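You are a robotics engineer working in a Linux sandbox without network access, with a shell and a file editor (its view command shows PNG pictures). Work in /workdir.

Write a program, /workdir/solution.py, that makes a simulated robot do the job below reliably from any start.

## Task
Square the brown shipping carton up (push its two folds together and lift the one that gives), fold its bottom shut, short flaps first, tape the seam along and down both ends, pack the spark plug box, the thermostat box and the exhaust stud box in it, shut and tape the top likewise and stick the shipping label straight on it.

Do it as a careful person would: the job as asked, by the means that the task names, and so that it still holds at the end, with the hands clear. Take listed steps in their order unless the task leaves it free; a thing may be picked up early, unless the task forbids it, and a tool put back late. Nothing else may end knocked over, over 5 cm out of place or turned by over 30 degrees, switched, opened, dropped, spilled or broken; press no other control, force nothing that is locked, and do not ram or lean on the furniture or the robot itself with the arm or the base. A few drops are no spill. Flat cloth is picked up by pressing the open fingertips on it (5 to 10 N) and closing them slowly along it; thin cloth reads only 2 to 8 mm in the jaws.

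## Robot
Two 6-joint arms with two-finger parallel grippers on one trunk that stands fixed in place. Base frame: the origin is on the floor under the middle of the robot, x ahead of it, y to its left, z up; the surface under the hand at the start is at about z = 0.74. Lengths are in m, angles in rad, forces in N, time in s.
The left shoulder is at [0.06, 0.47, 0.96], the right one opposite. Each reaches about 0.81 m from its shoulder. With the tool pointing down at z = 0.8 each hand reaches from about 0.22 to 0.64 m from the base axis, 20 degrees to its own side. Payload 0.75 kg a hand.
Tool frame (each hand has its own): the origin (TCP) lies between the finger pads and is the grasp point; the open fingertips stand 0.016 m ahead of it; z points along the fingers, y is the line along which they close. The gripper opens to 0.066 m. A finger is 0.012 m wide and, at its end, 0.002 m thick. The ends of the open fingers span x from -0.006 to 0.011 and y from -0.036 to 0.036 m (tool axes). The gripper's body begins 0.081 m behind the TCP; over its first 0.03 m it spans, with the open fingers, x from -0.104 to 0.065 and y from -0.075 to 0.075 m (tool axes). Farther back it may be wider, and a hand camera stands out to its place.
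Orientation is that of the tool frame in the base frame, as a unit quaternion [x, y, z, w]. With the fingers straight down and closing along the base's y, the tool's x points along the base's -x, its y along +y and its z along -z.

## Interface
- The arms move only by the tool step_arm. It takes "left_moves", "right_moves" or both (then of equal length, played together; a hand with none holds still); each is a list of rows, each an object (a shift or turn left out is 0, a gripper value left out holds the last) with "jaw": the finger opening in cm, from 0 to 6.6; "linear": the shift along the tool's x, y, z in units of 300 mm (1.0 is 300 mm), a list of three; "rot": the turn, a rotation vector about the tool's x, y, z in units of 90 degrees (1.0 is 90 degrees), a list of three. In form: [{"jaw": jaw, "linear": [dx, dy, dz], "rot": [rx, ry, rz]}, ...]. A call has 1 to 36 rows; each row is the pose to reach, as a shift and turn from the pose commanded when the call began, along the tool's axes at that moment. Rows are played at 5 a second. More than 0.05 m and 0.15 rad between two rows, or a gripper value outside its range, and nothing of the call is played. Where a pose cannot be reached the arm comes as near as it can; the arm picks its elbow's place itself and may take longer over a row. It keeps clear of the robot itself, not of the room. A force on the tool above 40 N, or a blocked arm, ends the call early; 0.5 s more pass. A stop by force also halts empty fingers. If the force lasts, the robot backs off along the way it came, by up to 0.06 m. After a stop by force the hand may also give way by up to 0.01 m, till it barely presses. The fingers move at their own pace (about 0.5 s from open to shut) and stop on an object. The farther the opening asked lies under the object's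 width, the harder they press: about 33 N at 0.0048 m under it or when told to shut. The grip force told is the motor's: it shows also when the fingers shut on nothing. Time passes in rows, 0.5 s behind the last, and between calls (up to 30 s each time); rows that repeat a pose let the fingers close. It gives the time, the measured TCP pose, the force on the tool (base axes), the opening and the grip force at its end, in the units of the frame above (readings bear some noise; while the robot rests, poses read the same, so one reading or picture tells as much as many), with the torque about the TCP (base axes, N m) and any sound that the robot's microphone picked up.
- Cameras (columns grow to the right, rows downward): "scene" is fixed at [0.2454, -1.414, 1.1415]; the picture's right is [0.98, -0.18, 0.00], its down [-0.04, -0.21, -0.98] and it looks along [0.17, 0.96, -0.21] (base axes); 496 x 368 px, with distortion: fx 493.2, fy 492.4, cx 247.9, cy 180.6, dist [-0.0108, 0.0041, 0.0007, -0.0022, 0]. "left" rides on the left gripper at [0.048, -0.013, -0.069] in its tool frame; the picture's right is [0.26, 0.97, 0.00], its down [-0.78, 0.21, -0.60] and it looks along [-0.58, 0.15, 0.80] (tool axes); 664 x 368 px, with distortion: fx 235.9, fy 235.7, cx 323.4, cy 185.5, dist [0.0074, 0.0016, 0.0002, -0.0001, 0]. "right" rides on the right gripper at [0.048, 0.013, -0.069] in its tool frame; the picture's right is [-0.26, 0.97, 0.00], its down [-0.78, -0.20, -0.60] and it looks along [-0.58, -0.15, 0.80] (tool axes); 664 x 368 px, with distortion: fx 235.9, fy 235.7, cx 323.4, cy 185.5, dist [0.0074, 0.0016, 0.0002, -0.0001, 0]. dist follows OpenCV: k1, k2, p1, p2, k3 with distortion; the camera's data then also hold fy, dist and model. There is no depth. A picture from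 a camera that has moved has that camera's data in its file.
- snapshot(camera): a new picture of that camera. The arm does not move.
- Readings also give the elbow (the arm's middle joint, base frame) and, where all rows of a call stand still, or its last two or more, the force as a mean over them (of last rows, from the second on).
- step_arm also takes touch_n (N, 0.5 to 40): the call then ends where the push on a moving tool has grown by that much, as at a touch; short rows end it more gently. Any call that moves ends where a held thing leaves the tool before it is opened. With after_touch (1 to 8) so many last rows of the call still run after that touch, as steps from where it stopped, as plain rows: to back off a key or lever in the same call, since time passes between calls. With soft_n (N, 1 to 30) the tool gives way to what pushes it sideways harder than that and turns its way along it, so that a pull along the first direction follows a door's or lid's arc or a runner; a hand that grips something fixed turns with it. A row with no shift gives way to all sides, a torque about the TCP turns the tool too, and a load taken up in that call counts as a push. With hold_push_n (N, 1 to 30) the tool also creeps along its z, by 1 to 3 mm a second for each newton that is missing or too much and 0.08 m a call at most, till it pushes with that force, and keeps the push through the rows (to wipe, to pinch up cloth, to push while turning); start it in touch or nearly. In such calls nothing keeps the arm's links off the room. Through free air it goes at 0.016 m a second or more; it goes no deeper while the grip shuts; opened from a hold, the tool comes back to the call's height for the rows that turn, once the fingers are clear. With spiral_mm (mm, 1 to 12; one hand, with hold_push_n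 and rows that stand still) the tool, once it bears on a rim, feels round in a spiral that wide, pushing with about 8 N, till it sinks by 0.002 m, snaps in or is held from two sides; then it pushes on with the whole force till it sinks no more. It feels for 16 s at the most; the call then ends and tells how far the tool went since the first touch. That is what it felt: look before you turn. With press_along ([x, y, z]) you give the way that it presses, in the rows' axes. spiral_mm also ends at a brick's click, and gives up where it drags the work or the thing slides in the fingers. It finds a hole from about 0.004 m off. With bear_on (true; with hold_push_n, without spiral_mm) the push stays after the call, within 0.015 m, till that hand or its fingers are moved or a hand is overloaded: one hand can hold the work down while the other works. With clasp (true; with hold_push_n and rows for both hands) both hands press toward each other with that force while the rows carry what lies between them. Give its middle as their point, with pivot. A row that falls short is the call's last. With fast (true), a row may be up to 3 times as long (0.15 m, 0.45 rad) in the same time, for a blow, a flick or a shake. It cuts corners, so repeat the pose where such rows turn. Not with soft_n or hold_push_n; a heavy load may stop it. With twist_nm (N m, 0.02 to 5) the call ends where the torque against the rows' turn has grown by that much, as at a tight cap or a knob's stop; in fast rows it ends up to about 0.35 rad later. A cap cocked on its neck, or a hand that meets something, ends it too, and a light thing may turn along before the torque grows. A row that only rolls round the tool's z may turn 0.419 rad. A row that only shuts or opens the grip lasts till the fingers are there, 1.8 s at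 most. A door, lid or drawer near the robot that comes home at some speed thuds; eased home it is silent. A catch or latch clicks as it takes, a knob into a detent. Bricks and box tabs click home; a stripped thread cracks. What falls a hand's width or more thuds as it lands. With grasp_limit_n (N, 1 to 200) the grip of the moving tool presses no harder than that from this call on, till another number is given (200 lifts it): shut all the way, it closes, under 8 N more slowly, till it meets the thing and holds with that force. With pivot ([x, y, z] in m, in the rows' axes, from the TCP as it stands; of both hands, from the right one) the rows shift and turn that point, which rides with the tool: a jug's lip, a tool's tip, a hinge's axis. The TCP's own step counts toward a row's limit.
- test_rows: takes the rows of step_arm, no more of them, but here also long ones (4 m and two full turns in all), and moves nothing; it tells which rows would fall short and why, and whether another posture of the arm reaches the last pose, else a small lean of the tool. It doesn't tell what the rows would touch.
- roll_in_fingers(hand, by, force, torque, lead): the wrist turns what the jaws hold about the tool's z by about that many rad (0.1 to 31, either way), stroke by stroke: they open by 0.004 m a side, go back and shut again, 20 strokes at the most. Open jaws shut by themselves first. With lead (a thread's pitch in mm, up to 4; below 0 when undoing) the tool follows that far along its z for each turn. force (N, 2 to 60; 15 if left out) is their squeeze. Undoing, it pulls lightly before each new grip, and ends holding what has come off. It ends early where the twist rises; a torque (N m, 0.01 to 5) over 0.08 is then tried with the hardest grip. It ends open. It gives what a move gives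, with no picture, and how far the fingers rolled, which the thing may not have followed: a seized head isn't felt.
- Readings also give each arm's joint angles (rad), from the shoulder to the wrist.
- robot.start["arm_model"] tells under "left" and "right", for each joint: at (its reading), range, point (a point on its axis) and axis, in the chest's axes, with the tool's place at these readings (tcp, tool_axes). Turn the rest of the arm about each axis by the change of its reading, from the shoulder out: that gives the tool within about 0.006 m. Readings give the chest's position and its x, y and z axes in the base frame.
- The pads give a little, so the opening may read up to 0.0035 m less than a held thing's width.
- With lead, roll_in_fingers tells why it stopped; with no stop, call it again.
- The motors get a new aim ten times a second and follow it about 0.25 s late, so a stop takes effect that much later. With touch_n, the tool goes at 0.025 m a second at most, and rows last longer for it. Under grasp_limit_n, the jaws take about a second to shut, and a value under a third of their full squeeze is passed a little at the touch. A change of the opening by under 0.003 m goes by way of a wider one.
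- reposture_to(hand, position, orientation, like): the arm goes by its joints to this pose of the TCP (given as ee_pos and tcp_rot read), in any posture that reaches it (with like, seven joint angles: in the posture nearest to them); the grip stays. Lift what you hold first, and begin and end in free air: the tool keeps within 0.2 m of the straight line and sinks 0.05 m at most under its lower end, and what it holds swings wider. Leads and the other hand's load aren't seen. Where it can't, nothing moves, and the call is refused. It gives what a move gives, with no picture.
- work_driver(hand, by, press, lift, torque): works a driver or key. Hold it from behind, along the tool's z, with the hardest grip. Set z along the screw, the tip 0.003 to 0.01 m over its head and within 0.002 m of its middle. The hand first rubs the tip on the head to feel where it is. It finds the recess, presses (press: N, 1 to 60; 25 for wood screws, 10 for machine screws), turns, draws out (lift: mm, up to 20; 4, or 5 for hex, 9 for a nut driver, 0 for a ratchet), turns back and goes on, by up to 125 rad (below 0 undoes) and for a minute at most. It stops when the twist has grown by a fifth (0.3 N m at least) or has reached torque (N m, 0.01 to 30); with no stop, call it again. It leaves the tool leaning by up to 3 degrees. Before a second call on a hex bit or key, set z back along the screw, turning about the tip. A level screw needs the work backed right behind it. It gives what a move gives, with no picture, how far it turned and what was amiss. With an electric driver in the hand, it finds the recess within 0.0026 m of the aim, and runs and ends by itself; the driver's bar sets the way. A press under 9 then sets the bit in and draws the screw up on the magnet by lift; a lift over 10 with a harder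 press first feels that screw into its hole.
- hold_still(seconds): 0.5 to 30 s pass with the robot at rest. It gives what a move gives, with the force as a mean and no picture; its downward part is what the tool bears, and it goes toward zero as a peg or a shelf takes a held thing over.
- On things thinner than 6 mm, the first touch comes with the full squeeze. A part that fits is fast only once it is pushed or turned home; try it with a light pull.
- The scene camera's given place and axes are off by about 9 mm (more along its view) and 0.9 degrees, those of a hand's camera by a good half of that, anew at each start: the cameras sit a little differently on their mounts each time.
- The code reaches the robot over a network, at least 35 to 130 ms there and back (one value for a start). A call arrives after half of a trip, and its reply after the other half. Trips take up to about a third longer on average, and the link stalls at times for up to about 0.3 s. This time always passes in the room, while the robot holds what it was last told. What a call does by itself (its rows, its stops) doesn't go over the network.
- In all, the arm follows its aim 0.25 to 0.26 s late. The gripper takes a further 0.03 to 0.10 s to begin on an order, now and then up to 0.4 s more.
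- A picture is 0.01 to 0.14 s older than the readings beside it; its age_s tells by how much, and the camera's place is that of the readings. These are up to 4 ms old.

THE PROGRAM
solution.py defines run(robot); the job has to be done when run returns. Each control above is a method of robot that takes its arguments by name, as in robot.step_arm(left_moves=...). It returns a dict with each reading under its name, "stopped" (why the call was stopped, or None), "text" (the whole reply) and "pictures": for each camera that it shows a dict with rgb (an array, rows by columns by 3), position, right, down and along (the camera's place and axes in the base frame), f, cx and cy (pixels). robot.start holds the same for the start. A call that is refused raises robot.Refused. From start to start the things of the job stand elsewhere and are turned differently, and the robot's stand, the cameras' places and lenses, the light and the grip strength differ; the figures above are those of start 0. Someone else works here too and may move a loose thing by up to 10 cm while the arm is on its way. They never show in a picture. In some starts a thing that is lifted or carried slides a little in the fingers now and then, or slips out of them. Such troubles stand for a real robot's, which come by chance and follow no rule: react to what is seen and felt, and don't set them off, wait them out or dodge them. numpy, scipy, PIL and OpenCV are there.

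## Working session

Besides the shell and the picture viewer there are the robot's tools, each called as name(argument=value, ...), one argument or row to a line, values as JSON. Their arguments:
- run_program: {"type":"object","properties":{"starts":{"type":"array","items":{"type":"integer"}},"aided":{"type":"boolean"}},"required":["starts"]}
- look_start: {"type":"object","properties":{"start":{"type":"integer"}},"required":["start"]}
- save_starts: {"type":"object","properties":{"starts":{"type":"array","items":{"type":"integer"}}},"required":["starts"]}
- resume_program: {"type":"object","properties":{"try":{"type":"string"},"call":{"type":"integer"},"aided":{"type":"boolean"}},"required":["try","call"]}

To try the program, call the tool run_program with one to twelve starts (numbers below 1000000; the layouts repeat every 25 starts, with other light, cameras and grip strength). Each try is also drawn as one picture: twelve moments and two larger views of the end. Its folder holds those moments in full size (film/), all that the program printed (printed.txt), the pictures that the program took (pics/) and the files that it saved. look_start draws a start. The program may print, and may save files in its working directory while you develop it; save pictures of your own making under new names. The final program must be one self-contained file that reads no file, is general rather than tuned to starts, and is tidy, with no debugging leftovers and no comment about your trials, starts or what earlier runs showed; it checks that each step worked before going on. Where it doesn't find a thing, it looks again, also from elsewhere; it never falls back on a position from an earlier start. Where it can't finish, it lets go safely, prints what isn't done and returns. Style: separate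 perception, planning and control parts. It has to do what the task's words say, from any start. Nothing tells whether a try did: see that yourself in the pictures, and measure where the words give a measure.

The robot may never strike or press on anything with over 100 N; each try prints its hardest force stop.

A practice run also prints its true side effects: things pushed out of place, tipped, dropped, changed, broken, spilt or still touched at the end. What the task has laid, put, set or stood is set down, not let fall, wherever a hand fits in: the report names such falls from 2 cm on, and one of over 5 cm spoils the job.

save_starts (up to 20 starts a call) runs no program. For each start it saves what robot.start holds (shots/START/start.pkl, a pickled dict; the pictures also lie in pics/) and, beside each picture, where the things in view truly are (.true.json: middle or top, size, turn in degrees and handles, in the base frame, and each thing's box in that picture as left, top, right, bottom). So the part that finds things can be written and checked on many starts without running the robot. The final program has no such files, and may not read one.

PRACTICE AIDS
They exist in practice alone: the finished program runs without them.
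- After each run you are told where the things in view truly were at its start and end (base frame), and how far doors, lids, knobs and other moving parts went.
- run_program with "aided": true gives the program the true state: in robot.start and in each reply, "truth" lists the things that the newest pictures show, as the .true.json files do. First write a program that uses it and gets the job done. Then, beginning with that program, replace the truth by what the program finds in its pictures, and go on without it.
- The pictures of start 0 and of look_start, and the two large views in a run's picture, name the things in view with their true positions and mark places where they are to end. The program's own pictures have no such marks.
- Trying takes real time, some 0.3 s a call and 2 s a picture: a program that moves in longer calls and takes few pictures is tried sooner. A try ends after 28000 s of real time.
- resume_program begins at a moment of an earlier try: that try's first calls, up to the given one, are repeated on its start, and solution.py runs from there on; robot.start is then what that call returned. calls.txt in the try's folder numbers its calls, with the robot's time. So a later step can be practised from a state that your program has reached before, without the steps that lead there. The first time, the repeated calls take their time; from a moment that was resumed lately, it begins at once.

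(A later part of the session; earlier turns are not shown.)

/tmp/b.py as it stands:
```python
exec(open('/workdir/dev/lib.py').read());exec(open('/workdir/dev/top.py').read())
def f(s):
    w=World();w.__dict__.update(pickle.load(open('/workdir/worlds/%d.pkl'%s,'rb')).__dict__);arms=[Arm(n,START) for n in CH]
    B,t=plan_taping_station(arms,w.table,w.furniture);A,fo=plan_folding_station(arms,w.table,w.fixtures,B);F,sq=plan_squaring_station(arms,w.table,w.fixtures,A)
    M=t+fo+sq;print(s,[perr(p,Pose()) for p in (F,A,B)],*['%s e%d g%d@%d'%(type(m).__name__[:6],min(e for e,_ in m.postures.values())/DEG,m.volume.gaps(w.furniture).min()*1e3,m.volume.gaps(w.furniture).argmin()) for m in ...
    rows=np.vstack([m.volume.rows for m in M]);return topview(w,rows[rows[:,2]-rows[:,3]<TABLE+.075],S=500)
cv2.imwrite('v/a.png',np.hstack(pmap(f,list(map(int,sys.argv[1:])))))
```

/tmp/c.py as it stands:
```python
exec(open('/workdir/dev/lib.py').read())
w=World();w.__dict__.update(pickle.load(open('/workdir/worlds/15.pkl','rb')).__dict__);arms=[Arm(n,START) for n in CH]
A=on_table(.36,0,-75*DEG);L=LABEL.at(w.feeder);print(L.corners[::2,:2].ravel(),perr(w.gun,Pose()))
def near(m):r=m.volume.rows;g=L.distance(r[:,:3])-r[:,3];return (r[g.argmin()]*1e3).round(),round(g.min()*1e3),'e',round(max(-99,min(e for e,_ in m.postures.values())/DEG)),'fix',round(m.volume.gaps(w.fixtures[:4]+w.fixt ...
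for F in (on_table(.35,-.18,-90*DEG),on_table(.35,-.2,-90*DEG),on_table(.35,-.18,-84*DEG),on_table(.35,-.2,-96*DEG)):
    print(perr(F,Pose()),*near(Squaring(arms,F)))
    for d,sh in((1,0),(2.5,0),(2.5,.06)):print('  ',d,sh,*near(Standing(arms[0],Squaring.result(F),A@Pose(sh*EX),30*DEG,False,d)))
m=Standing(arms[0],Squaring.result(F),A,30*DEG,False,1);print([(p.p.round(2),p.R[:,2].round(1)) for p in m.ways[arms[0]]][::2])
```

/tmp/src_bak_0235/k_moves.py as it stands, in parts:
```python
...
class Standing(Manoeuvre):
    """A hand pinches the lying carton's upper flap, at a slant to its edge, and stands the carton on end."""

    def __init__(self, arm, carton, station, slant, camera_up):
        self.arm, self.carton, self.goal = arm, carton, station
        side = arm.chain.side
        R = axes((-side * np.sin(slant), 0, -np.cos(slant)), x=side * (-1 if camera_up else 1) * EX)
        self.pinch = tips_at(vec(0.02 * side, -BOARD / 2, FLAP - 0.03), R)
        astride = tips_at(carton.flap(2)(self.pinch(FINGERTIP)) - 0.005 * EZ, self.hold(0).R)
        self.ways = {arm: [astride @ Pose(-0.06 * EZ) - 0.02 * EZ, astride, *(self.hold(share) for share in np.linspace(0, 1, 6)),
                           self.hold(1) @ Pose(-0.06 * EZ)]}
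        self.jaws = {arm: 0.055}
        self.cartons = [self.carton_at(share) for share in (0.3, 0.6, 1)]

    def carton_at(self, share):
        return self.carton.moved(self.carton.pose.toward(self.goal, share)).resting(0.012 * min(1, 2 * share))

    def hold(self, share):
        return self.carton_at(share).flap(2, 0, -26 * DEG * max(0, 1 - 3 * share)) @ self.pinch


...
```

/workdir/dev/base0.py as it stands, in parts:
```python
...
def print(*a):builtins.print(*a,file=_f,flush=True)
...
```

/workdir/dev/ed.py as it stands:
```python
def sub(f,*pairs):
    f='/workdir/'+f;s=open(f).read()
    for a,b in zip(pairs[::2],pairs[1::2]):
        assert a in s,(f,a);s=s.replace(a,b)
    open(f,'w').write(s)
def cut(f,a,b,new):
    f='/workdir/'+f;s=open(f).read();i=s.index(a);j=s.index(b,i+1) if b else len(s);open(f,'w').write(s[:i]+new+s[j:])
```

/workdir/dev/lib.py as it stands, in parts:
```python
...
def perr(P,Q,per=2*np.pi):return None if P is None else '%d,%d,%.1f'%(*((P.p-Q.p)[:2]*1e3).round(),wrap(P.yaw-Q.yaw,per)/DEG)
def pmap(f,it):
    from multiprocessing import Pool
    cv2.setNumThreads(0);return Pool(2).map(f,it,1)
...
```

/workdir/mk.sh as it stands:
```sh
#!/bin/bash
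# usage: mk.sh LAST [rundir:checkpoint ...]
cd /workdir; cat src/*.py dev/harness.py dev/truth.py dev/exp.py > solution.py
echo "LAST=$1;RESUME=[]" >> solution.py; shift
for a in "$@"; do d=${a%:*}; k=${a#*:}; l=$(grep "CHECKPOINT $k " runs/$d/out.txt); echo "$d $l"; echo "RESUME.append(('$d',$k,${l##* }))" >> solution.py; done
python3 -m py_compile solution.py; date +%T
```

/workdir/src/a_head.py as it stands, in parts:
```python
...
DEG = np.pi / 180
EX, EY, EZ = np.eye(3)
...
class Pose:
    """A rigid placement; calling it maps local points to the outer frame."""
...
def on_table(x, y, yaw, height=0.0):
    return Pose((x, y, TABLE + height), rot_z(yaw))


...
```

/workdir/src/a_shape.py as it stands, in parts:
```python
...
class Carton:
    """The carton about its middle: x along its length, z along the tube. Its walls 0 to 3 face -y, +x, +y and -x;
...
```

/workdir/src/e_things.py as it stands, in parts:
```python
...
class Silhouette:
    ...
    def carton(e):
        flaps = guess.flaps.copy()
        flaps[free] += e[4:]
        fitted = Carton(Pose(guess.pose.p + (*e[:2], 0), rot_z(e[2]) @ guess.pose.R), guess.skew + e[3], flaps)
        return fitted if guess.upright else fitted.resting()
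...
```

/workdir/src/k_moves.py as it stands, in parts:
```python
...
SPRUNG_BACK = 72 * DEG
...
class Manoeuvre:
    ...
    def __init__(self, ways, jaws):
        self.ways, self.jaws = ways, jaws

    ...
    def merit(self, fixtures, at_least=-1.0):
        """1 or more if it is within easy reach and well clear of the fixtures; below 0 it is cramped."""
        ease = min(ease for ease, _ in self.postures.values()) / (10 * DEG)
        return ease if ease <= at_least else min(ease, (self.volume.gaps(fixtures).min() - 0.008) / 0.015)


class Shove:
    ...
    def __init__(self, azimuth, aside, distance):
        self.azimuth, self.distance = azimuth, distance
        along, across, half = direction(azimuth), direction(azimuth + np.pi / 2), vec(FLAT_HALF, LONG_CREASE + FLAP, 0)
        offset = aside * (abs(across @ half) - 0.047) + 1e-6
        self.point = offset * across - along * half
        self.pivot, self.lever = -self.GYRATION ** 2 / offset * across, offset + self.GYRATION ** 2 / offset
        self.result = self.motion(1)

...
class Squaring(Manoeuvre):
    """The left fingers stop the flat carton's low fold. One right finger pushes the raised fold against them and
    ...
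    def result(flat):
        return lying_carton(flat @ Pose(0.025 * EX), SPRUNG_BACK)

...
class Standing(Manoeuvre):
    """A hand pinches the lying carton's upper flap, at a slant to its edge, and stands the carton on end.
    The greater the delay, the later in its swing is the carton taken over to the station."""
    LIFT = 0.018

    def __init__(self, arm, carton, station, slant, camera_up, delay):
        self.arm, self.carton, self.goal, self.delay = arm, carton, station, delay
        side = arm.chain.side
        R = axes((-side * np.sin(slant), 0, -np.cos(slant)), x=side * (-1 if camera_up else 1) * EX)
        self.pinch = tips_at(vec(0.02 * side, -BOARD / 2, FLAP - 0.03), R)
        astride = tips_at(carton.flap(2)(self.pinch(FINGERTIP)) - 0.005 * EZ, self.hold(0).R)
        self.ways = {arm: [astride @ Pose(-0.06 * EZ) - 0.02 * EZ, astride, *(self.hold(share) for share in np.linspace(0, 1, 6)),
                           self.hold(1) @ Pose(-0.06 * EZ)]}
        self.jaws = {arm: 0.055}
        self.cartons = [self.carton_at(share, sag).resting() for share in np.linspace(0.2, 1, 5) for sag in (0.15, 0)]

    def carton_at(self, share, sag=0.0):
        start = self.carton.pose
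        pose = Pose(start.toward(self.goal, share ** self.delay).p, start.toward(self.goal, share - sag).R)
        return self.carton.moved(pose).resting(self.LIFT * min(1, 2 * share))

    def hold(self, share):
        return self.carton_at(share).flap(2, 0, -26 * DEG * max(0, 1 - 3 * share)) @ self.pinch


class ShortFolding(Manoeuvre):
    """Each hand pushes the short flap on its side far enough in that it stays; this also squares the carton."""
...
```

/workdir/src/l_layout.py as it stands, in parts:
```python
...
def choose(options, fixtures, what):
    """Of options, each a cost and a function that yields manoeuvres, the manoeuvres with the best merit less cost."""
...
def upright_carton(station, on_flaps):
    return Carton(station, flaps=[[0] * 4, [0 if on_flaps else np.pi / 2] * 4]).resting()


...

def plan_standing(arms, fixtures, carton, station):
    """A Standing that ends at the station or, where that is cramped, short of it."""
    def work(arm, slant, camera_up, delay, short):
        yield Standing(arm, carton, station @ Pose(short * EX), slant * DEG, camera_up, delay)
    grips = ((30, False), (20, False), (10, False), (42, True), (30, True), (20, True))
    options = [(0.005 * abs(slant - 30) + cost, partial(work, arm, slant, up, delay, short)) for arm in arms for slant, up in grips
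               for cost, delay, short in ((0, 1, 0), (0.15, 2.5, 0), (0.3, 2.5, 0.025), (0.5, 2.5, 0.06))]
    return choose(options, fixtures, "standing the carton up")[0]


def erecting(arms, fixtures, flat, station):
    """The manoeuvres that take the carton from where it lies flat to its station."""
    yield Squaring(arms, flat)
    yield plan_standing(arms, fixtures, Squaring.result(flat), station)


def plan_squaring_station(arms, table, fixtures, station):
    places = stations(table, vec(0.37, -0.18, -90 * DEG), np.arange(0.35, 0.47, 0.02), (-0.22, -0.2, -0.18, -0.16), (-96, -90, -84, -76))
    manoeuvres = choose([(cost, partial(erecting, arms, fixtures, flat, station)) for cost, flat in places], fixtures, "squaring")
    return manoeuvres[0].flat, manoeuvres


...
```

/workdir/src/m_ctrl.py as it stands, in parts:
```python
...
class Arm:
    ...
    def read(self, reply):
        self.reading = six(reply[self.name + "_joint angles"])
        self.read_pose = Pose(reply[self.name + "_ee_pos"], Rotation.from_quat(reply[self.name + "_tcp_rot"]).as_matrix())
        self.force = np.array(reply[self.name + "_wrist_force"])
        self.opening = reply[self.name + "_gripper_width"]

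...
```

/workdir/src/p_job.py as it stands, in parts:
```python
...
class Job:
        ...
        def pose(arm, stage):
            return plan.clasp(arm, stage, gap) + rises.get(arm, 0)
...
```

```bash
cd /workdir; export OMP_NUM_THREADS=1; cat > /tmp/d.py <<'E'
exec(open('/tmp/c.py').read().split('for F in')[0])
print([(y,round(ShortFolding(arms,Carton(upright_carton(on_table(.35,y,-80*DEG),True).pose,SPRUNG_BACK)).merit(w.fixtures),1)) for y in (-.04,-.08,-.12,-.16)])
def f(F):
    o=[]
    for arm,sl,up,d,G in product(arms,(20,30,42,55),(0,1),(1,2.5),product((.33,.36),(-.04,-.08,-.12),(-75,-90))):
        m=Standing(arm,Squaring.result(F),on_table(*G[:2],G[2]*DEG),sl*DEG,up,d);o.append((m.merit(w.fixtures,0),len(o),arm.name,sl,up,d,G,m))
    print(perr(F,Pose()),*near(Squaring(arms,F)))
    for x in sorted(o,reverse=True)[:4]:print('   ',round(x[0],2),*x[2:-1],*near(x[-1]))
pmap(f,(on_table(.315,-.18,-90*DEG),on_table(.335,-.2,-84*DEG),on_table(.35,-.24,-84*DEG),on_table(.37,-.245,-90*DEG)))
E
python3 /tmp/d.py
```

```text
[0.451 0.029 0.451 0.093 0.551 0.029 0.551 0.093] 554,-563,10.0
[(-0.04, np.float64(1.9)), (-0.08, np.float64(1.0)), (-0.12, np.float64(-0.6)), (-0.16, -inf)]
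335,-200,-84.0 [430.  55. 811.   2.] 19 e 10 fix 15
    0.39 right 20 0 1 (0.36, -0.12, -90) [443. -27. 815.   2.] 54 e 5 fix 14
    0.39 right 20 0 1 (0.36, -0.08, -90) [447.  12. 804.   2.] 19 e 5 fix 14
    0.05 right 20 0 2.5 (0.36, -0.12, -90) [447. -28. 804.   2.] 56 e 5 fix 9
    0.05 right 20 0 2.5 (0.36, -0.08, -90) [447.  12. 804.   2.] 19 e 5 fix 9
350,-240,-84.0 [445.  15. 811.   2.] 14 e 12 fix 17
    -0.21 left 55 0 2.5 (0.33, -0.12, -90) [417. -28. 804.   2.] 65 e -2 fix -3
    -0.49 left 42 0 1 (0.36, -0.08, -75) [433.  21. 801.   2.] 23 e -5 fix 10
    -0.49 left 42 0 1 (0.36, -0.04, -90) [452.  29. 809.   2.] 4 e -5 fix 8
    -0.49 left 42 0 1 (0.36, -0.04, -75) [457.  36. 820.   2.] 3 e -5 fix 10
315,-180,-90.0 [436.  64. 811.   2.] 14 e 14 fix 20
    0.17 right 30 0 1 (0.36, -0.12, -90) [443. -26. 811.   2.] 54 e 8 fix 11
    0.17 right 30 0 1 (0.36, -0.08, -90) [448.  10. 802.   2.] 21 e 8 fix 11
    0.17 right 20 0 1 (0.36, -0.12, -90) [443. -26. 811.   2.] 54 e 17 fix 11
    0.17 right 20 0 1 (0.36, -0.08, -90) [448.  10. 802.   2.] 21 e 13 fix 11
370,-245,-90.0 [437.  44. 811.  12.] 3 e 10 fix 0
    0.14 left 42 0 1 (0.36, -0.08, -75) [434.  19. 801.   2.] 22 e 4 fix 10
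    0.14 left 42 0 1 (0.33, -0.08, -75) [442.  -2. 821.   2.] 30 e 4 fix 10
    0.14 left 42 0 1 (0.33, -0.04, -90) [458.  14. 819.   2.] 13 e 4 fix 10
    -0.03 left 55 0 1 (0.33, -0.08, -90) [418.  10. 802.   2.] 38 e 0 fix -3
```

```bash
cd /workdir; export OMP_NUM_THREADS=1; cat > /tmp/e.py <<'E'
exec(open('/workdir/dev/ed.py').read())
sub('src/k_moves.py','''stands the carton on end.
    The greater the delay, the later in its swing is the carton taken over to the station."""''','''stands the carton on end."""''',
'''    def __init__(self, arm, carton, station, slant, camera_up, delay):
        self.arm, self.carton, self.goal, self.delay = arm, carton, station, delay
''','''    def __init__(self, arm, carton, station, slant, camera_up):
        self.arm, self.carton, self.goal = arm, carton, station
''','share ** self.delay','share','''    def carton_at(self, share, sag=0.0):
''','''    def carton_at(self, share, sag=0.0):
        """The carton at a share of its way; as it hangs from the flap, its turn may stay behind by the share sag."""
''')
cut('src/l_layout.py','def plan_standing(','def erecting','''def plan_standing(arms, fixtures, carton, station):
    """A Standing that ends at the station or, where that is cramped, short of it."""
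    def work(arm, goal, slant, camera_up):
        yield Standing(arm, carton, goal, slant * DEG, camera_up)
    goals = [(0, station)] + [(5 * short, on_table(*(station.p - short * EY)[:2], carton.pose.yaw)) for short in (0.04, 0.08)]
    grips = ((30, False), (20, False), (10, False), (42, False), (42, True), (30, True), (20, True))
    options = [(0.005 * abs(slant - 30) + cost, partial(work, arm, goal, slant, camera_up))
               for arm in arms for cost, goal in goals for slant, camera_up in grips]
    return choose(options, fixtures, "standing the carton up")[0]


''')
sub('src/l_layout.py','np.arange(0.35, 0.47, 0.02)','(0.32, 0.335, *np.arange(0.35, 0.46, 0.02))')
sub('../tmp/b.py',"M[-1].delay,","")
E
python3 /tmp/e.py; python3 /tmp/b.py 15 21 11 6 | sed 's/Taping.*Splayi//'; ./mk.sh 14
```

```text
15 ['335,-200,-84.0', '360,0,-75.0', '360,-155,-59.0']  e20 g13@4 Claspi e10 g14@0 Claspi e2 g12@4 Squari e9 g15@0 Standi e5 g11@3 right 0,-80,-9.0 8.33433634
11 ['335,-180,-90.0', '360,0,-75.0', '360,-170,-63.0']  e20 g13@4 Standi e13 g21@0 right 0,-80,-15.0 18.280566615
21 ['335,-220,-90.0', '360,0,-75.0', '360,-155,-59.0']  e20 g13@4 Claspi e10 g14@0 Claspi e2 g28@4 Standi e8 g21@0 right 0,-80,-15.0 11.935046139
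6 ['335,-180,-96.0', '360,0,-75.0', '380,-170,-63.0']  e20 g13@4 Standi e11 g14@4 left 0,0,0.0 36.014361633
02:51:59
```

run_program(
  starts=[15,13,19,0],
  aided=true,
)

```text
start 15: the program ran to its end; ended at 468 s after 250 calls; force stops 3, the hardest at 40 N; side effects: none; picture: runs/049_start15/film.png
truly, at the start (base frame, m): brown shipping carton middle [0.393, -0.145, 0.742], turned -109.0 degrees; spark plug box middle [0.385, 0.219, 0.76], turned 22.0 degrees; brown shipping carton inside top [0.35, -0.13, 0.818], turned -109.0 degrees; thermostat box middle [0.287, 0.256, 0.76], turned 175.0 degrees; exhaust stud box middle [0.372, 0.049, 0.755], turned -131.0 degrees; shipping label middle [0.501, 0.062, 0.815], turned -90.0 degrees; label feeder middle [0.534, 0.061, 0.777], turned -90.0 degrees; brown shipping carton left bottom flap middle [0.324, -0.084, 0.748], turned to 0.0 degrees (shut 90.0, open 0.0); brown shipping carton front bottom flap middle [0.309, -0.116, 0.742], turned to 0.0 degrees (shut 90.0, open 0.0); brown shipping carton left wall middle [0.404, -0.112, 0.748], turned to 2.0 degrees (shut 90.0, open 0.0); brown shipping carton back bottom flap middle [0.259, -0.257, 0.751], turned to 0.0 degrees (shut 90.0, open 0.0); brown shipping carton back wall middle [0.343, -0.287, 0.751], turned to 178.0 degrees (shut 90.0, open 0.0); brown shipping carton left top flap middle [0.484, -0.14, 0.748], turned to 0.0 degrees (shut 90.0, open 0.0); brown shipping carton front top flap middle [0.476, -0.175, 0.742], turned to 0.0 degrees (shut 90.0, open 0.0); brown shipping carton back top flap middle [0.427, -0.316, 0.751], turned to 0.0 degrees (shut 90.0, open 0.0)
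truly, at the end (base frame, m): brown shipping carton middle [0.271, -0.198, 0.866], turned -62.0 degrees; spark plug box middle [0.385, 0.219, 0.76], turned 22.0 degrees; brown shipping carton inside top [0.338, -0.162, 0.911], turned -62.0 degrees; thermostat box middle [0.356, 0.38, 0.76], turned 1.0 degrees; exhaust stud box middle [0.488, 0.393, 0.755], turned -90.0 degrees; shipping label middle [0.501, 0.062, 0.815], turned -90.0 degrees; red tape gun middle [0.405, -0.563, 0.769], turned 38.0 degrees; brown shipping carton right top flap middle [0.391, -0.262, 0.782], turned to 0.6 degrees (shut 90.0, open 0.0); brown shipping carton right bottom flap middle [0.374, -0.228, 0.913], turned to 90.0 degrees (shut 90.0, open 0.0); brown shipping carton front bottom flap middle [0.304, -0.18, 0.917], turned to 90.3 degrees (shut 90.0, open 0.0); brown shipping carton back bottom flap middle [0.374, -0.146, 0.917], turned to 90.3 degrees (shut 90.0, open 0.0); brown shipping carton back wall middle [0.408, -0.128, 0.866], turned to 91.1 degrees (shut 90.0, open 0.0)
truly, parts that move: brown shipping carton left bottom flap turns from 90 (shut) to 0 (open) degrees: 0 at the start, 0 to 151.1 on the way, 90 at the end; brown shipping carton front bottom flap turns from 90 (shut) to 0 (open) degrees: 0 at the start, -1.5 to 90.3 on the way, 90.3 at the end; brown shipping carton left wall turns from 90 (shut) to 0 (open) degrees: 2 at the start, 2 to 131.2 on the way, 88.9 at the end; brown shipping carton back bottom flap turns from 90 (shut) to 0 (open) degrees: 0 at the start, -13.9 to 90.3 on the way, 90.3 at the end; brown shipping carton back wall turns from 90 (shut) to 0 (open) degrees: 178 at the start, 48.8 to 178 on the way, 91.1 at the end; brown shipping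 carton left top flap turns from 90 (shut) to 0 (open) degrees: 0 at the start, 0 to 0 on the way, 0 at the end; brown shipping carton front top flap turns from 90 (shut) to 0 (open) degrees: 0 at the start, -0.9 to 4.1 on the way, 1 at the end; brown shipping carton back top flap turns from 90 (shut) to 0 (open) degrees: 0 at the start, -1.2 to 2.1 on the way, 0.7 at the end
5 Blocked('the right hand has lost its hold')

start 13: the program ran to its end; ended at 771 s after 406 calls; force stops 3, the hardest at 40 N; side effects: none; picture: runs/049_start13/film.png
truly, at the start (base frame, m): brown shipping carton middle [0.41, -0.113, 0.742], turned -58.0 degrees; spark plug box middle [0.432, 0.255, 0.76], turned -136.0 degrees; brown shipping carton inside top [0.372, -0.137, 0.818], turned -58.0 degrees; thermostat box middle [0.339, 0.101, 0.76], turned 37.0 degrees; exhaust stud box middle [0.489, 0.105, 0.755], turned 47.0 degrees; shipping label middle [0.595, 0.169, 0.815], turned -69.0 degrees; brown shipping carton left bottom flap middle [0.319, -0.129, 0.748], turned to 0.0 degrees (shut 90.0, open 0.0); brown shipping carton front bottom flap middle [0.334, -0.16, 0.742], turned to 0.0 degrees (shut 90.0, open 0.0); brown shipping carton left wall middle [0.391, -0.083, 0.748], turned to 2.0 degrees (shut 90.0, open 0.0); brown shipping carton left top flap middle [0.463, -0.038, 0.748], turned to 0.0 degrees (shut 90.0, open 0.0); brown shipping carton front top flap middle [0.485, -0.066, 0.742], turned to 0.0 degrees (shut 90.0, open 0.0); brown shipping carton back bottom flap middle [0.414, -0.287, 0.751], turned to 0.0 degrees (shut 90.0, open 0.0); brown shipping carton back wall middle [0.489, -0.24, 0.751], turned to 178.0 degrees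 (shut 90.0, open 0.0); brown shipping carton right bottom flap middle [0.436, -0.315, 0.744], turned to -0.0 degrees (shut 90.0, open 0.0); brown shipping carton right wall middle [0.508, -0.27, 0.744], turned to 2.0 degrees (shut 90.0, open 0.0); brown shipping carton back top flap middle [0.565, -0.193, 0.751], turned to 0.0 degrees (shut 90.0, open 0.0)
truly, at the end (base frame, m): brown shipping carton middle [0.308, -0.215, 0.866], turned -57.0 degrees; spark plug box middle [0.432, 0.255, 0.76], turned -136.0 degrees; brown shipping carton inside top [0.373, -0.173, 0.911], turned -57.0 degrees; thermostat box middle [0.294, 0.436, 0.76], turned 89.0 degrees; exhaust stud box middle [0.412, 0.437, 0.755], turned 90.0 degrees; shipping label middle [0.595, 0.169, 0.815], turned -69.0 degrees; brown shipping carton left bottom flap middle [0.333, -0.113, 0.913], turned to 89.9 degrees (shut 90.0, open 0.0); brown shipping carton right bottom flap middle [0.414, -0.236, 0.913], turned to 89.9 degrees (shut 90.0, open 0.0); brown shipping carton left wall middle [0.313, -0.08, 0.866], turned to 89.1 degrees (shut 90.0, open 0.0); brown shipping carton right wall middle [0.434, -0.268, 0.866], turned to 89.1 degrees (shut 90.0, open 0.0); brown shipping carton front bottom flap middle [0.34, -0.194, 0.917], turned to 90.2 degrees (shut 90.0, open 0.0); brown shipping carton back bottom flap middle [0.407, -0.154, 0.917], turned to 90.2 degrees (shut 90.0, open 0.0); brown shipping carton back wall middle [0.439, -0.133, 0.866], turned to 90.9 degrees (shut 90.0, open 0.0); brown shipping carton left top flap middle [0.313, -0.08, 0.782], turned to -0.0 degrees (shut 90.0, open 0.0); brown shipping carton right top flap middle [0.434, -0.268, 0.782], turned to 0.1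 degrees (shut 90.0, open 0.0); red tape gun middle [0.463, -0.483, 0.769], turned 10.0 degrees
truly, parts that move: brown shipping carton left bottom flap turns from 90 (shut) to 0 (open) degrees: 0 at the start, 0 to 151.4 on the way, 89.9 at the end; brown shipping carton front bottom flap turns from 90 (shut) to 0 (open) degrees: 0 at the start, -1.5 to 90.3 on the way, 90.2 at the end; brown shipping carton left wall turns from 90 (shut) to 0 (open) degrees: 2 at the start, 2 to 134.5 on the way, 89.1 at the end; brown shipping carton left top flap turns from 90 (shut) to 0 (open) degrees: 0 at the start, 0 to 0 on the way, -0 at the end; brown shipping carton front top flap turns from 90 (shut) to 0 (open) degrees: 0 at the start, -1.3 to 4.3 on the way, 1.4 at the end; brown shipping carton back bottom flap turns from 90 (shut) to 0 (open) degrees: 0 at the start, -13.8 to 90.3 on the way, 90.2 at the end; brown shipping carton back wall turns from 90 (shut) to 0 (open) degrees: 178 at the start, 45.5 to 178 on the way, 90.9 at the end; brown shipping carton right bottom flap turns from 90 (shut) to 0 (open) degrees: -0 at the start, -0 to 151.3 on the way, 89.9 at the end
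5 Failure('the tape does not cover the seam and both ends')

start 19: the program ran to its end; ended at 705 s after 381 calls; force stops 3, the hardest at 40 N; side effects: pc gun is still touched; picture: runs/049_start19/film.png
truly, at the start (base frame, m): brown shipping carton middle [0.379, -0.134, 0.742], turned -104.0 degrees; spark plug box middle [0.556, -0.027, 0.76], turned 11.0 degrees; brown shipping carton inside top [0.335, -0.123, 0.818], turned -104.0 degrees; thermostat box middle [0.326, 0.219, 0.76], turned -18.0 degrees; exhaust stud box middle [0.3, 0.05, 0.755], turned -148.0 degrees; shipping label middle [0.546, 0.151, 0.815], turned -79.0 degrees; brown shipping carton left bottom flap middle [0.305, -0.079, 0.748], turned to 0.0 degrees (shut 90.0, open 0.0); brown shipping carton front bottom flap middle [0.292, -0.112, 0.742], turned to 0.0 degrees (shut 90.0, open 0.0); brown shipping carton left wall middle [0.387, -0.1, 0.748], turned to 2.0 degrees (shut 90.0, open 0.0); brown shipping carton back bottom flap middle [0.256, -0.258, 0.751], turned to 0.0 degrees (shut 90.0, open 0.0); brown shipping carton back wall middle [0.342, -0.279, 0.751], turned to 178.0 degrees (shut 90.0, open 0.0); brown shipping carton right bottom flap middle [0.251, -0.293, 0.744], turned to -0.0 degrees (shut 90.0, open 0.0); brown shipping carton left top flap middle [0.47, -0.121, 0.748], turned to 0.0 degrees (shut 90.0, open 0.0); brown shipping carton front top flap middle [0.465, -0.156, 0.742], turned to 0.0 degrees (shut 90.0, open 0.0); brown shipping carton right wall middle [0.333, -0.314, 0.744], turned to 2.0 degrees (shut 90.0, open 0.0); brown shipping carton back top flap middle [0.428, -0.301, 0.751], turned to 0.0 degrees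 (shut 90.0, open 0.0)
truly, at the end (base frame, m): brown shipping carton middle [0.29, -0.199, 0.866], turned -59.0 degrees; brown shipping carton inside top [0.356, -0.16, 0.911], turned -59.0 degrees; thermostat box middle [0.252, 0.379, 0.76], turned 90.0 degrees; red tape gun middle [0.226, 0.074, 1.015], turned -63.0 degrees; brown shipping carton left wall middle [0.3, -0.067, 0.866], turned to 87.4 degrees (shut 90.0, open 0.0); brown shipping carton left bottom flap middle [0.318, -0.1, 0.913], turned to 89.9 degrees (shut 90.0, open 0.0); brown shipping carton back bottom flap middle [0.392, -0.146, 0.917], turned to 90.2 degrees (shut 90.0, open 0.0); brown shipping carton left top flap middle [0.3, -0.067, 0.782], turned to -0.0 degrees (shut 90.0, open 0.0); brown shipping carton back wall middle [0.425, -0.126, 0.866], turned to 92.6 degrees (shut 90.0, open 0.0); brown shipping carton front bottom flap middle [0.323, -0.18, 0.917], turned to 90.2 degrees (shut 90.0, open 0.0); brown shipping carton right bottom flap middle [0.397, -0.225, 0.913], turned to 89.9 degrees (shut 90.0, open 0.0); brown shipping carton back top flap middle [0.425, -0.126, 0.778], turned to 0.4 degrees (shut 90.0, open 0.0); brown shipping carton front top flap middle [0.29, -0.199, 0.778], turned to 0.8 degrees (shut 90.0, open 0.0); brown shipping carton right wall middle [0.415, -0.259, 0.866], turned to 87.4 degrees (shut 90.0, open 0.0)
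truly, parts that move: brown shipping carton left bottom flap turns from 90 (shut) to 0 (open) degrees: 0 at the start, 0 to 150 on the way, 89.9 at the end; brown shipping carton front bottom flap turns from 90 (shut) to 0 (open) degrees: 0 at the start, -1.5 to 90.3 on the way, 90.2 at the end; brown shipping carton left wall turns from 90 (shut) to 0 (open) degrees: 2 at the start, 2 to 131.5 on the way, 87.4 at the end; brown shipping carton back bottom flap turns from 90 (shut) to 0 (open) degrees: 0 at the start, -10.7 to 90.3 on the way, 90.2 at the end; brown shipping carton back wall turns from 90 (shut) to 0 (open) degrees: 178 at the start, 48.5 to 178 on the way, 92.6 at the end; brown shipping carton right bottom flap turns from 90 (shut) to 0 (open) degrees: -0 at the start, -0 to 150.6 on the way, 89.9 at the end; brown shipping carton left top flap turns from 90 (shut) to 0 (open) degrees: 0 at the start, 0 to 0 on the way, -0 at the end; brown shipping carton front top flap turns from 90 (shut) to 0 (open) degrees: 0 at the start, -1.2 to 1.3 on the way, 0.8 at the end
5 Blocked('stopped in row 4 (right hand): the force on the tool passed its limit at 40 N (th

start 0: the program ran to its end; ended at 588 s after 323 calls; force stops 1, the hardest at 40 N; side effects: none; picture: runs/049_start0/film.png
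truly, at the start (base frame, m): brown shipping carton middle [0.437, -0.207, 0.742], turned -77.0 degrees; spark plug box middle [0.338, 0.032, 0.76], turned 40.0 degrees; brown shipping carton inside top [0.394, -0.217, 0.818], turned -77.0 degrees; thermostat box middle [0.354, 0.176, 0.76], turned -137.0 degrees; exhaust stud box middle [0.534, 0.161, 0.755], turned 66.0 degrees; shipping label middle [0.582, -0.001, 0.815], turned -63.0 degrees; brown shipping carton left bottom flap middle [0.346, -0.192, 0.748], turned to 0.0 degrees (shut 90.0, open 0.0); brown shipping carton front bottom flap middle [0.351, -0.227, 0.742], turned to 0.0 degrees (shut 90.0, open 0.0); brown shipping carton left wall middle [0.429, -0.173, 0.748], turned to 2.0 degrees (shut 90.0, open 0.0); brown shipping carton back bottom flap middle [0.386, -0.373, 0.751], turned to 0.0 degrees (shut 90.0, open 0.0); brown shipping carton back wall middle [0.472, -0.352, 0.751], turned to 178.0 degrees (shut 90.0, open 0.0); brown shipping carton right bottom flap middle [0.398, -0.406, 0.744], turned to -0.0 degrees (shut 90.0, open 0.0); brown shipping carton left top flap middle [0.511, -0.153, 0.748], turned to 0.0 degrees (shut 90.0, open 0.0); brown shipping carton front top flap middle [0.523, -0.186, 0.742], turned to 0.0 degrees (shut 90.0, open 0.0); label feeder middle [0.611, 0.014, 0.777], turned -63.0 degrees; brown shipping carton back top flap middle [0.558, -0.332, 0.751], turned to 0.0 degrees (shut 90.0, open 0.0)
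truly, at the end (base frame, m): brown shipping carton middle [0.313, -0.202, 0.866], turned -60.0 degrees; spark plug box middle [0.489, 0.336, 0.76], turned 90.0 degrees; thermostat box middle [0.39, 0.235, 0.76], turned -137.0 degrees; exhaust stud box middle [0.383, 0.336, 0.755], turned 90.0 degrees; shipping label middle [0.582, -0.001, 0.815], turned -63.0 degrees; red tape gun middle [0.451, -0.61, 0.769], turned 33.0 degrees; brown shipping carton right wall middle [0.436, -0.263, 0.866], turned to 88.4 degrees (shut 90.0, open 0.0); brown shipping carton right top flap middle [0.436, -0.262, 0.782], turned to 0.3 degrees (shut 90.0, open 0.0); brown shipping carton front top flap middle [0.314, -0.202, 0.778], turned to 0.8 degrees (shut 90.0, open 0.0); leaflet middle [0.767, -0.367, 0.873], turned -80.0 degrees; brown shipping carton front bottom flap middle [0.346, -0.183, 0.917], turned to 90.3 degrees (shut 90.0, open 0.0)
truly, parts that move: brown shipping carton left bottom flap turns from 90 (shut) to 0 (open) degrees: 0 at the start, 0 to 150.7 on the way, 90 at the end; brown shipping carton front bottom flap turns from 90 (shut) to 0 (open) degrees: 0 at the start, -1.5 to 90.3 on the way, 90.3 at the end; brown shipping carton left wall turns from 90 (shut) to 0 (open) degrees: 2 at the start, 2 to 134.6 on the way, 88.4 at the end; brown shipping carton back bottom flap turns from 90 (shut) to 0 (open) degrees: 0 at the start, -10.5 to 90.3 on the way, 90.3 at the end; brown shipping carton back wall turns from 90 (shut) to 0 (open) degrees: 178 at the start, 45.4 to 178 on the way, 91.6 at the end; brown shipping carton right bottom flap turns from 90 (shut) to 0 (open) degrees: -0 at the start, -0 to 151 on the way, 90 at the end; brown shipping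 carton left top flap turns from 90 (shut) to 0 (open) degrees: 0 at the start, -0.2 to 0 on the way, -0.1 at the end; brown shipping carton front top flap turns from 90 (shut) to 0 (open) degrees: 0 at the start, -0.6 to 1.6 on the way, 0.8 at the end
5 Blocked('the right hand has lost its hold')
```

```bash
cd /workdir; sed -n '/CHECKPOINT 4/,$p' runs/049_start15/out.txt | sed -n '5,38p' | cut -c1-190; for s in 13 19 0; do echo == $s; grep "TROUBLE\|TAPE\|held gun\|snap" runs/049_start$s/out.txt | cut -c1-200 | sed 's/(the readings.*[a-z] play/ play/' | head -12; done
```

```text
[189 349s] gun err -2,-1,-0.4
[201 376s] held gun true 5,-4,-10 seen 5,0,-15
[210 386s] holding (340,-170,866 -63) t0 sk89 fl 89,90,89,90 l lag -4,4,-17 F 2,-5,13 r lag 1,-1,-1 F 8,4,-4
[213 391s] roll 103,-52,13 K -5,-2,0 true 126,-3,-55 read 119,-2,-52 lean 16,0 F 8,0,-13 fl 90,90
[214 394s] roll 103,-3,13 K -8,-1,-1 true 118,-7,1 read 109,-2,1 lean 15,0 F 0,3,-9 fl 90,90
[214 394s] heard (338,-164,866 -63) t0 sk89 fl 90,90,90,90 l lag -4,4,-16 F -1,-2,12 r lag 1,4,-4 F 3,2,-9
[217 400s] roll 103,-52,13 K 6,0,-1 true 127,-4,-51 read 121,2,-51 lean 20,-1 F 11,-10,-9 fl 90,90
[218 403s] roll 103,-3,13 K 6,0,-1 true 117,-7,3 read 110,-1,3 lean 19,0 F 3,3,-13 fl 90,90
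[218 403s] heard rip (339,-163,866 -62) t0 sk89 fl 90,90,90,90 l lag -5,6,-25 F 1,-3,16 r lag 0,3,-6 F 4,-1,-13
[219 405s] roll 109,14,15 K 19,0,-1 true 87,-4,12 read 107,0,14 lean 15,0 F 7,-11,-12 fl 90,90
[220 406s] roll 102,21,15 K 19,0,-1 true 79,-4,19 read 100,0,22 lean 15,0 F 6,-11,-12 fl 90,90
[221 408s] roll 88,16,15 K 19,0,-1 true 66,-4,16 read 86,1,18 lean 15,0 F 6,-8,-9 fl 90,90
[222 410s] roll 83,-5,15 K 19,0,-1 true 64,-2,8 read 86,9,10 lean 16,0 F -5,8,19 fl 90,90
[223 414s] roll 10,-6,15 K 19,0,-1 true -6,-6,8 read 15,5,10 lean 16,-1 F 10,-8,1 fl 90,90
[230 426s] steady (339,-163,866 -62) t0 sk89 fl 90,90,90,90 l lag -3,3,-19 F 5,-3,14 r lag -1,0,-15 F -2,-6,4
[231 429s] roll -40,-6,28 K 19,0,-1 true -48,-7,9 read -34,3,8 lean 32,-2 F 14,-8,-1 fl 90,90
[232 432s] roll -90,-6,50 K 19,0,-1 true -99,-10,8 read -88,-1,0 lean 55,-3 F 23,-10,-5 fl 90,90
[233 435s] roll -115,-6,57 K 19,0,-1 true -139,-8,-12 read -119,-4,-11 lean 56,-2 F 21,-10,-7 fl 90,90
[233 435s] TROUBLE Failure('the right arm cannot reach [0.212 0.096 1.045]') reach:1980<<lambda>:1975<queue:2027<move:2084<roll:2805<lay_tape:2778<tape_seam:2701
[236 439s] !! stopped in row 3 (right hand) the force on the tool passed its limit at 40 N (the readings are from after the stop); the commanded pose is n
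[236 439s] TROUBLE Blocked('stopped in row 3 (right hand): the force on the tool passed its limit at 40 N (th play:2081<move:2085<travel:2089<go:2147<begin:2151<set_gun_down:2731<return_gun:
[238 442s] !! stopped in row 3 (right hand) the force on the tool passed its limit at 40 N (the readings are from after the stop); the commanded pose is n
[238 442s] TROUBLE Blocked('stopped in row 3 (right hand): the force on the tool passed its limit at 40 N (th play:2081<move:2085<travel:2089<go:2147<begin:2151<set_gun_down:2731<return_gun:
[241 446s] !! stopped in row 3 (right hand) the force on the tool passed its limit at 40 N (the readings are from after the stop); the commanded pose is n
[241 446s] TROUBLE Blocked('stopped in row 3 (right hand): the force on the tool passed its limit at 40 N (th play:2081<move:2085<travel:2089<go:2147<begin:2151<set_gun_down:2731<return_gun:
[243 456s] !! heard snap
[244 464s] TROUBLE Blocked('the right hand has lost its hold') play:2081<move:2085<travel:2089<go:2147<begin:2151<set_gun_down:2731<return_gun:2720<put_back:2428
[245 465s] !! stopped in row 3 (right hand) the held thing left the tool; the commanded pose is now the measured one
[247 468s] Traceback play:2081<move:2085<travel:2089<go:2147<begin:2151<set_gun_down:2731<return_gun:2720<put_back:2428<insist:2406 Blocked('the right hand has lost its hold')
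== 13
[62 113s] TROUBLE Blocked('the left hand has lost its hold') play:2081<move:2085<take:2476<clear_table:2458<place_flat_carton:2498<square_up:2522
[206 365s] held gun true -1,1,-1 seen 0,0,-4
[241 433s] TROUBLE Blocked('stopped in row 3 (right hand): the force on the tool passed its limit at 40 N (th play:2081<move:2085<roll:2805<lay_tape:2778<tape_seam:2701
[244 437s] TROUBLE Blocked('stopped in row 4 (right hand): the force on the tool passed its limit at 40 N (th play:2081<move:2085<travel:2089<go:2147<begin:2151<set_gun_down:2731<return_gun:2720<put_b
[246 440s] TROUBLE Blocked('stopped in row 4 (right hand): the force on the tool passed its limit at 40 N (th play:2081<move:2085<travel:2089<go:2147<begin:2151<set_gun_down:2731<return_gun:2720<put_b
[248 450s] !! heard snap
[261 483s] TAPE 1.0 [0.066 0.022]
[278 517s] held gun true 6,-1,-7 seen 7,0,-10
[296 550s] TROUBLE Failure("the tape's end does not stick") anchor_tape:2764<tape_seam:2701
[312 591s] TAPE 1.0 [0.066 0.022]
[340 642s] held gun true 4,-1,-2 seen 4,0,-6
[386 730s] !! heard snap
== 19
[203 365s] held gun true 1,-3,-3 seen 0,0,-10
[221 398s] TROUBLE Failure("the tape's end does not stick") anchor_tape:2764<tape_seam:2701
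[237 440s] TAPE 0.0 [0 0]
[265 488s] held gun true 0,-2,-4 seen 0,0,-11
[286 524s] TROUBLE Failure("the tape's end does not stick") anchor_tape:2764<tape_seam:2701
[302 566s] TAPE 0.0 [0 0]
[336 621s] held gun true 0,-1,-3 seen -1,0,-10
[373 697s] TROUBLE Blocked('stopped in row 3 (right hand): the force on the tool passed its limit at 40 N (th play:2081<move:2085<roll:2805<lay_tape:2778<tape_seam:2701
[375 700s] TROUBLE Blocked('stopped in row 3 (right hand): the force on the tool passed its limit at 40 N (th play:2081<move:2085<travel:2089<go:2147<begin:2151<set_gun_down:2731<return_gun:2720<put_b
[377 703s] TROUBLE Blocked('stopped in row 4 (right hand): the force on the tool passed its limit at 40 N (th play:2081<move:2085<travel:2089<go:2147<begin:2151<set_gun_down:2731<return_gun:2720<put_b
== 0
[39 82s] TROUBLE Failure('the thermostat box has been moved') take:2471<clear_table:2458<place_flat_carton:2498<square_up:2522
[191 337s] held gun true 3,-2,-14 seen 2,0,-16
[223 397s] TROUBLE Failure('the right arm cannot reach [0.259 0.091 1.045]') reach:1980<<lambda>:1975<queue:2027<move:2084<roll:2805<lay_tape:2778<tape_seam:2701
[226 409s] !! heard snap
[227 415s] TROUBLE Blocked('the right hand has lost its hold') play:2081<move:2085<travel:2089<go:2147<begin:2151<set_gun_down:2731<return_gun:2720<put_back:2428
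[252 459s] TAPE 0.96 [0.062 0 ]
[280 506s] held gun true 3,-2,-12 seen 3,0,-17
[307 554s] !! heard snap
[310 561s] TROUBLE Failure('the right arm cannot reach [0.255 0.094 1.045]') reach:1980<<lambda>:1975<queue:2027<move:2084<roll:2805<lay_tape:2778<tape_seam:2701
[313 565s] TROUBLE Blocked('stopped in row 3 (right hand): the force on the tool passed its limit at 40 N (th play:2081<move:2085<travel:2089<go:2147<begin:2151<set_gun_down:2731<return_gun:2720<put_b
[318 585s] TROUBLE Blocked('the right hand has lost its hold') play:2081<move:2085<set_gun_down:2732<return_gun:2720<put_back:2428
```

```bash
cd /workdir; ls; wc -l src/*.py dev/*.py; ls runs | tail -20; cat mk.sh
```

```text
__pycache__
dev
mk.sh
mont.py
pics
runs
shots
show.py
solution.py
src
start0
tab.py
v
worlds
zoom.py
zs.sh
   146 src/a_head.py
   126 src/a_shape.py
    86 src/b_kin.py
   218 src/c_view.py
   151 src/d_calib.py
   335 src/e_things.py
    27 src/f_world.py
    54 src/h_plan.py
   117 src/i_route.py
    66 src/j_grasp.py
   313 src/k_moves.py
   230 src/l_layout.py
   308 src/m_ctrl.py
   191 src/n_look.py
   504 src/p_job.py
    12 src/q_run.py
    21 dev/an.py
    71 dev/base0.py
    11 dev/c1.py
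    10 dev/c2.py
     5 dev/c3.py
    21 dev/c4.py
    36 dev/c5.py
    21 dev/c6.py
    12 dev/c7.py
    29 dev/c8.py
    29 dev/cal1.py
    18 dev/cal2.py
    29 dev/col.py
    23 dev/dry.py
    14 dev/dry0.py
    47 dev/dry1.py
     0 dev/dry_patch.py
    20 dev/e1.py
    18 dev/e2.py
    17 dev/e3.py
     7 dev/ed.py
     0 dev/exp.py
    35 dev/fing.py
    50 dev/fit0.py
     9 dev/gs.py
    90 dev/harness.py
    61 dev/harness_old.py
    26 dev/hv.py
    22 dev/ident.py
    13 dev/ident2.py
    34 dev/kin.py
    11 dev/kp.py
    28 dev/kp2.py
     8 dev/lg.py
    75 dev/lib.py
    96 dev/old1.py
   255 dev/old2.py
   185 dev/old3.py
    23 dev/t1.py
    11 dev/t10.py
     8 dev/t11.py
    16 dev/t12.py
    12 dev/t13.py
    17 dev/t2.py
    11 dev/t3.py
    14 dev/t4.py
    18 dev/t5.py
     9 dev/t6.py
    12 dev/t7.py
    27 dev/t8.py
    18 dev/t9.py
     5 dev/top.py
    23 dev/tq.py
    21 dev/truth.py
     6 dev/w1.py
    17 dev/w2.py
    17 dev/w3.py
  4626 total
046_start13
046_start14
046_start15
046_start16
046_start17
046_start18
046_start19
046_start20
046_start21
046_start22
046_start23
047_start13
047_start15
047_start19
047_start2
048_start19
049_start0
049_start13
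049_start15
049_start19
#!/bin/bash
# usage: mk.sh LAST [rundir:checkpoint ...]
cd /workdir; cat src/*.py dev/harness.py dev/truth.py dev/exp.py > solution.py
echo "LAST=$1;RESUME=[]" >> solution.py; shift
for a in "$@"; do d=${a%:*}; k=${a#*:}; l=$(grep "CHECKPOINT $k " runs/$d/out.txt); echo "$d $l"; echo "RESUME.append(('$d',$k,${l##* }))" >> solution.py; done
python3 -m py_compile solution.py; date +%T
```

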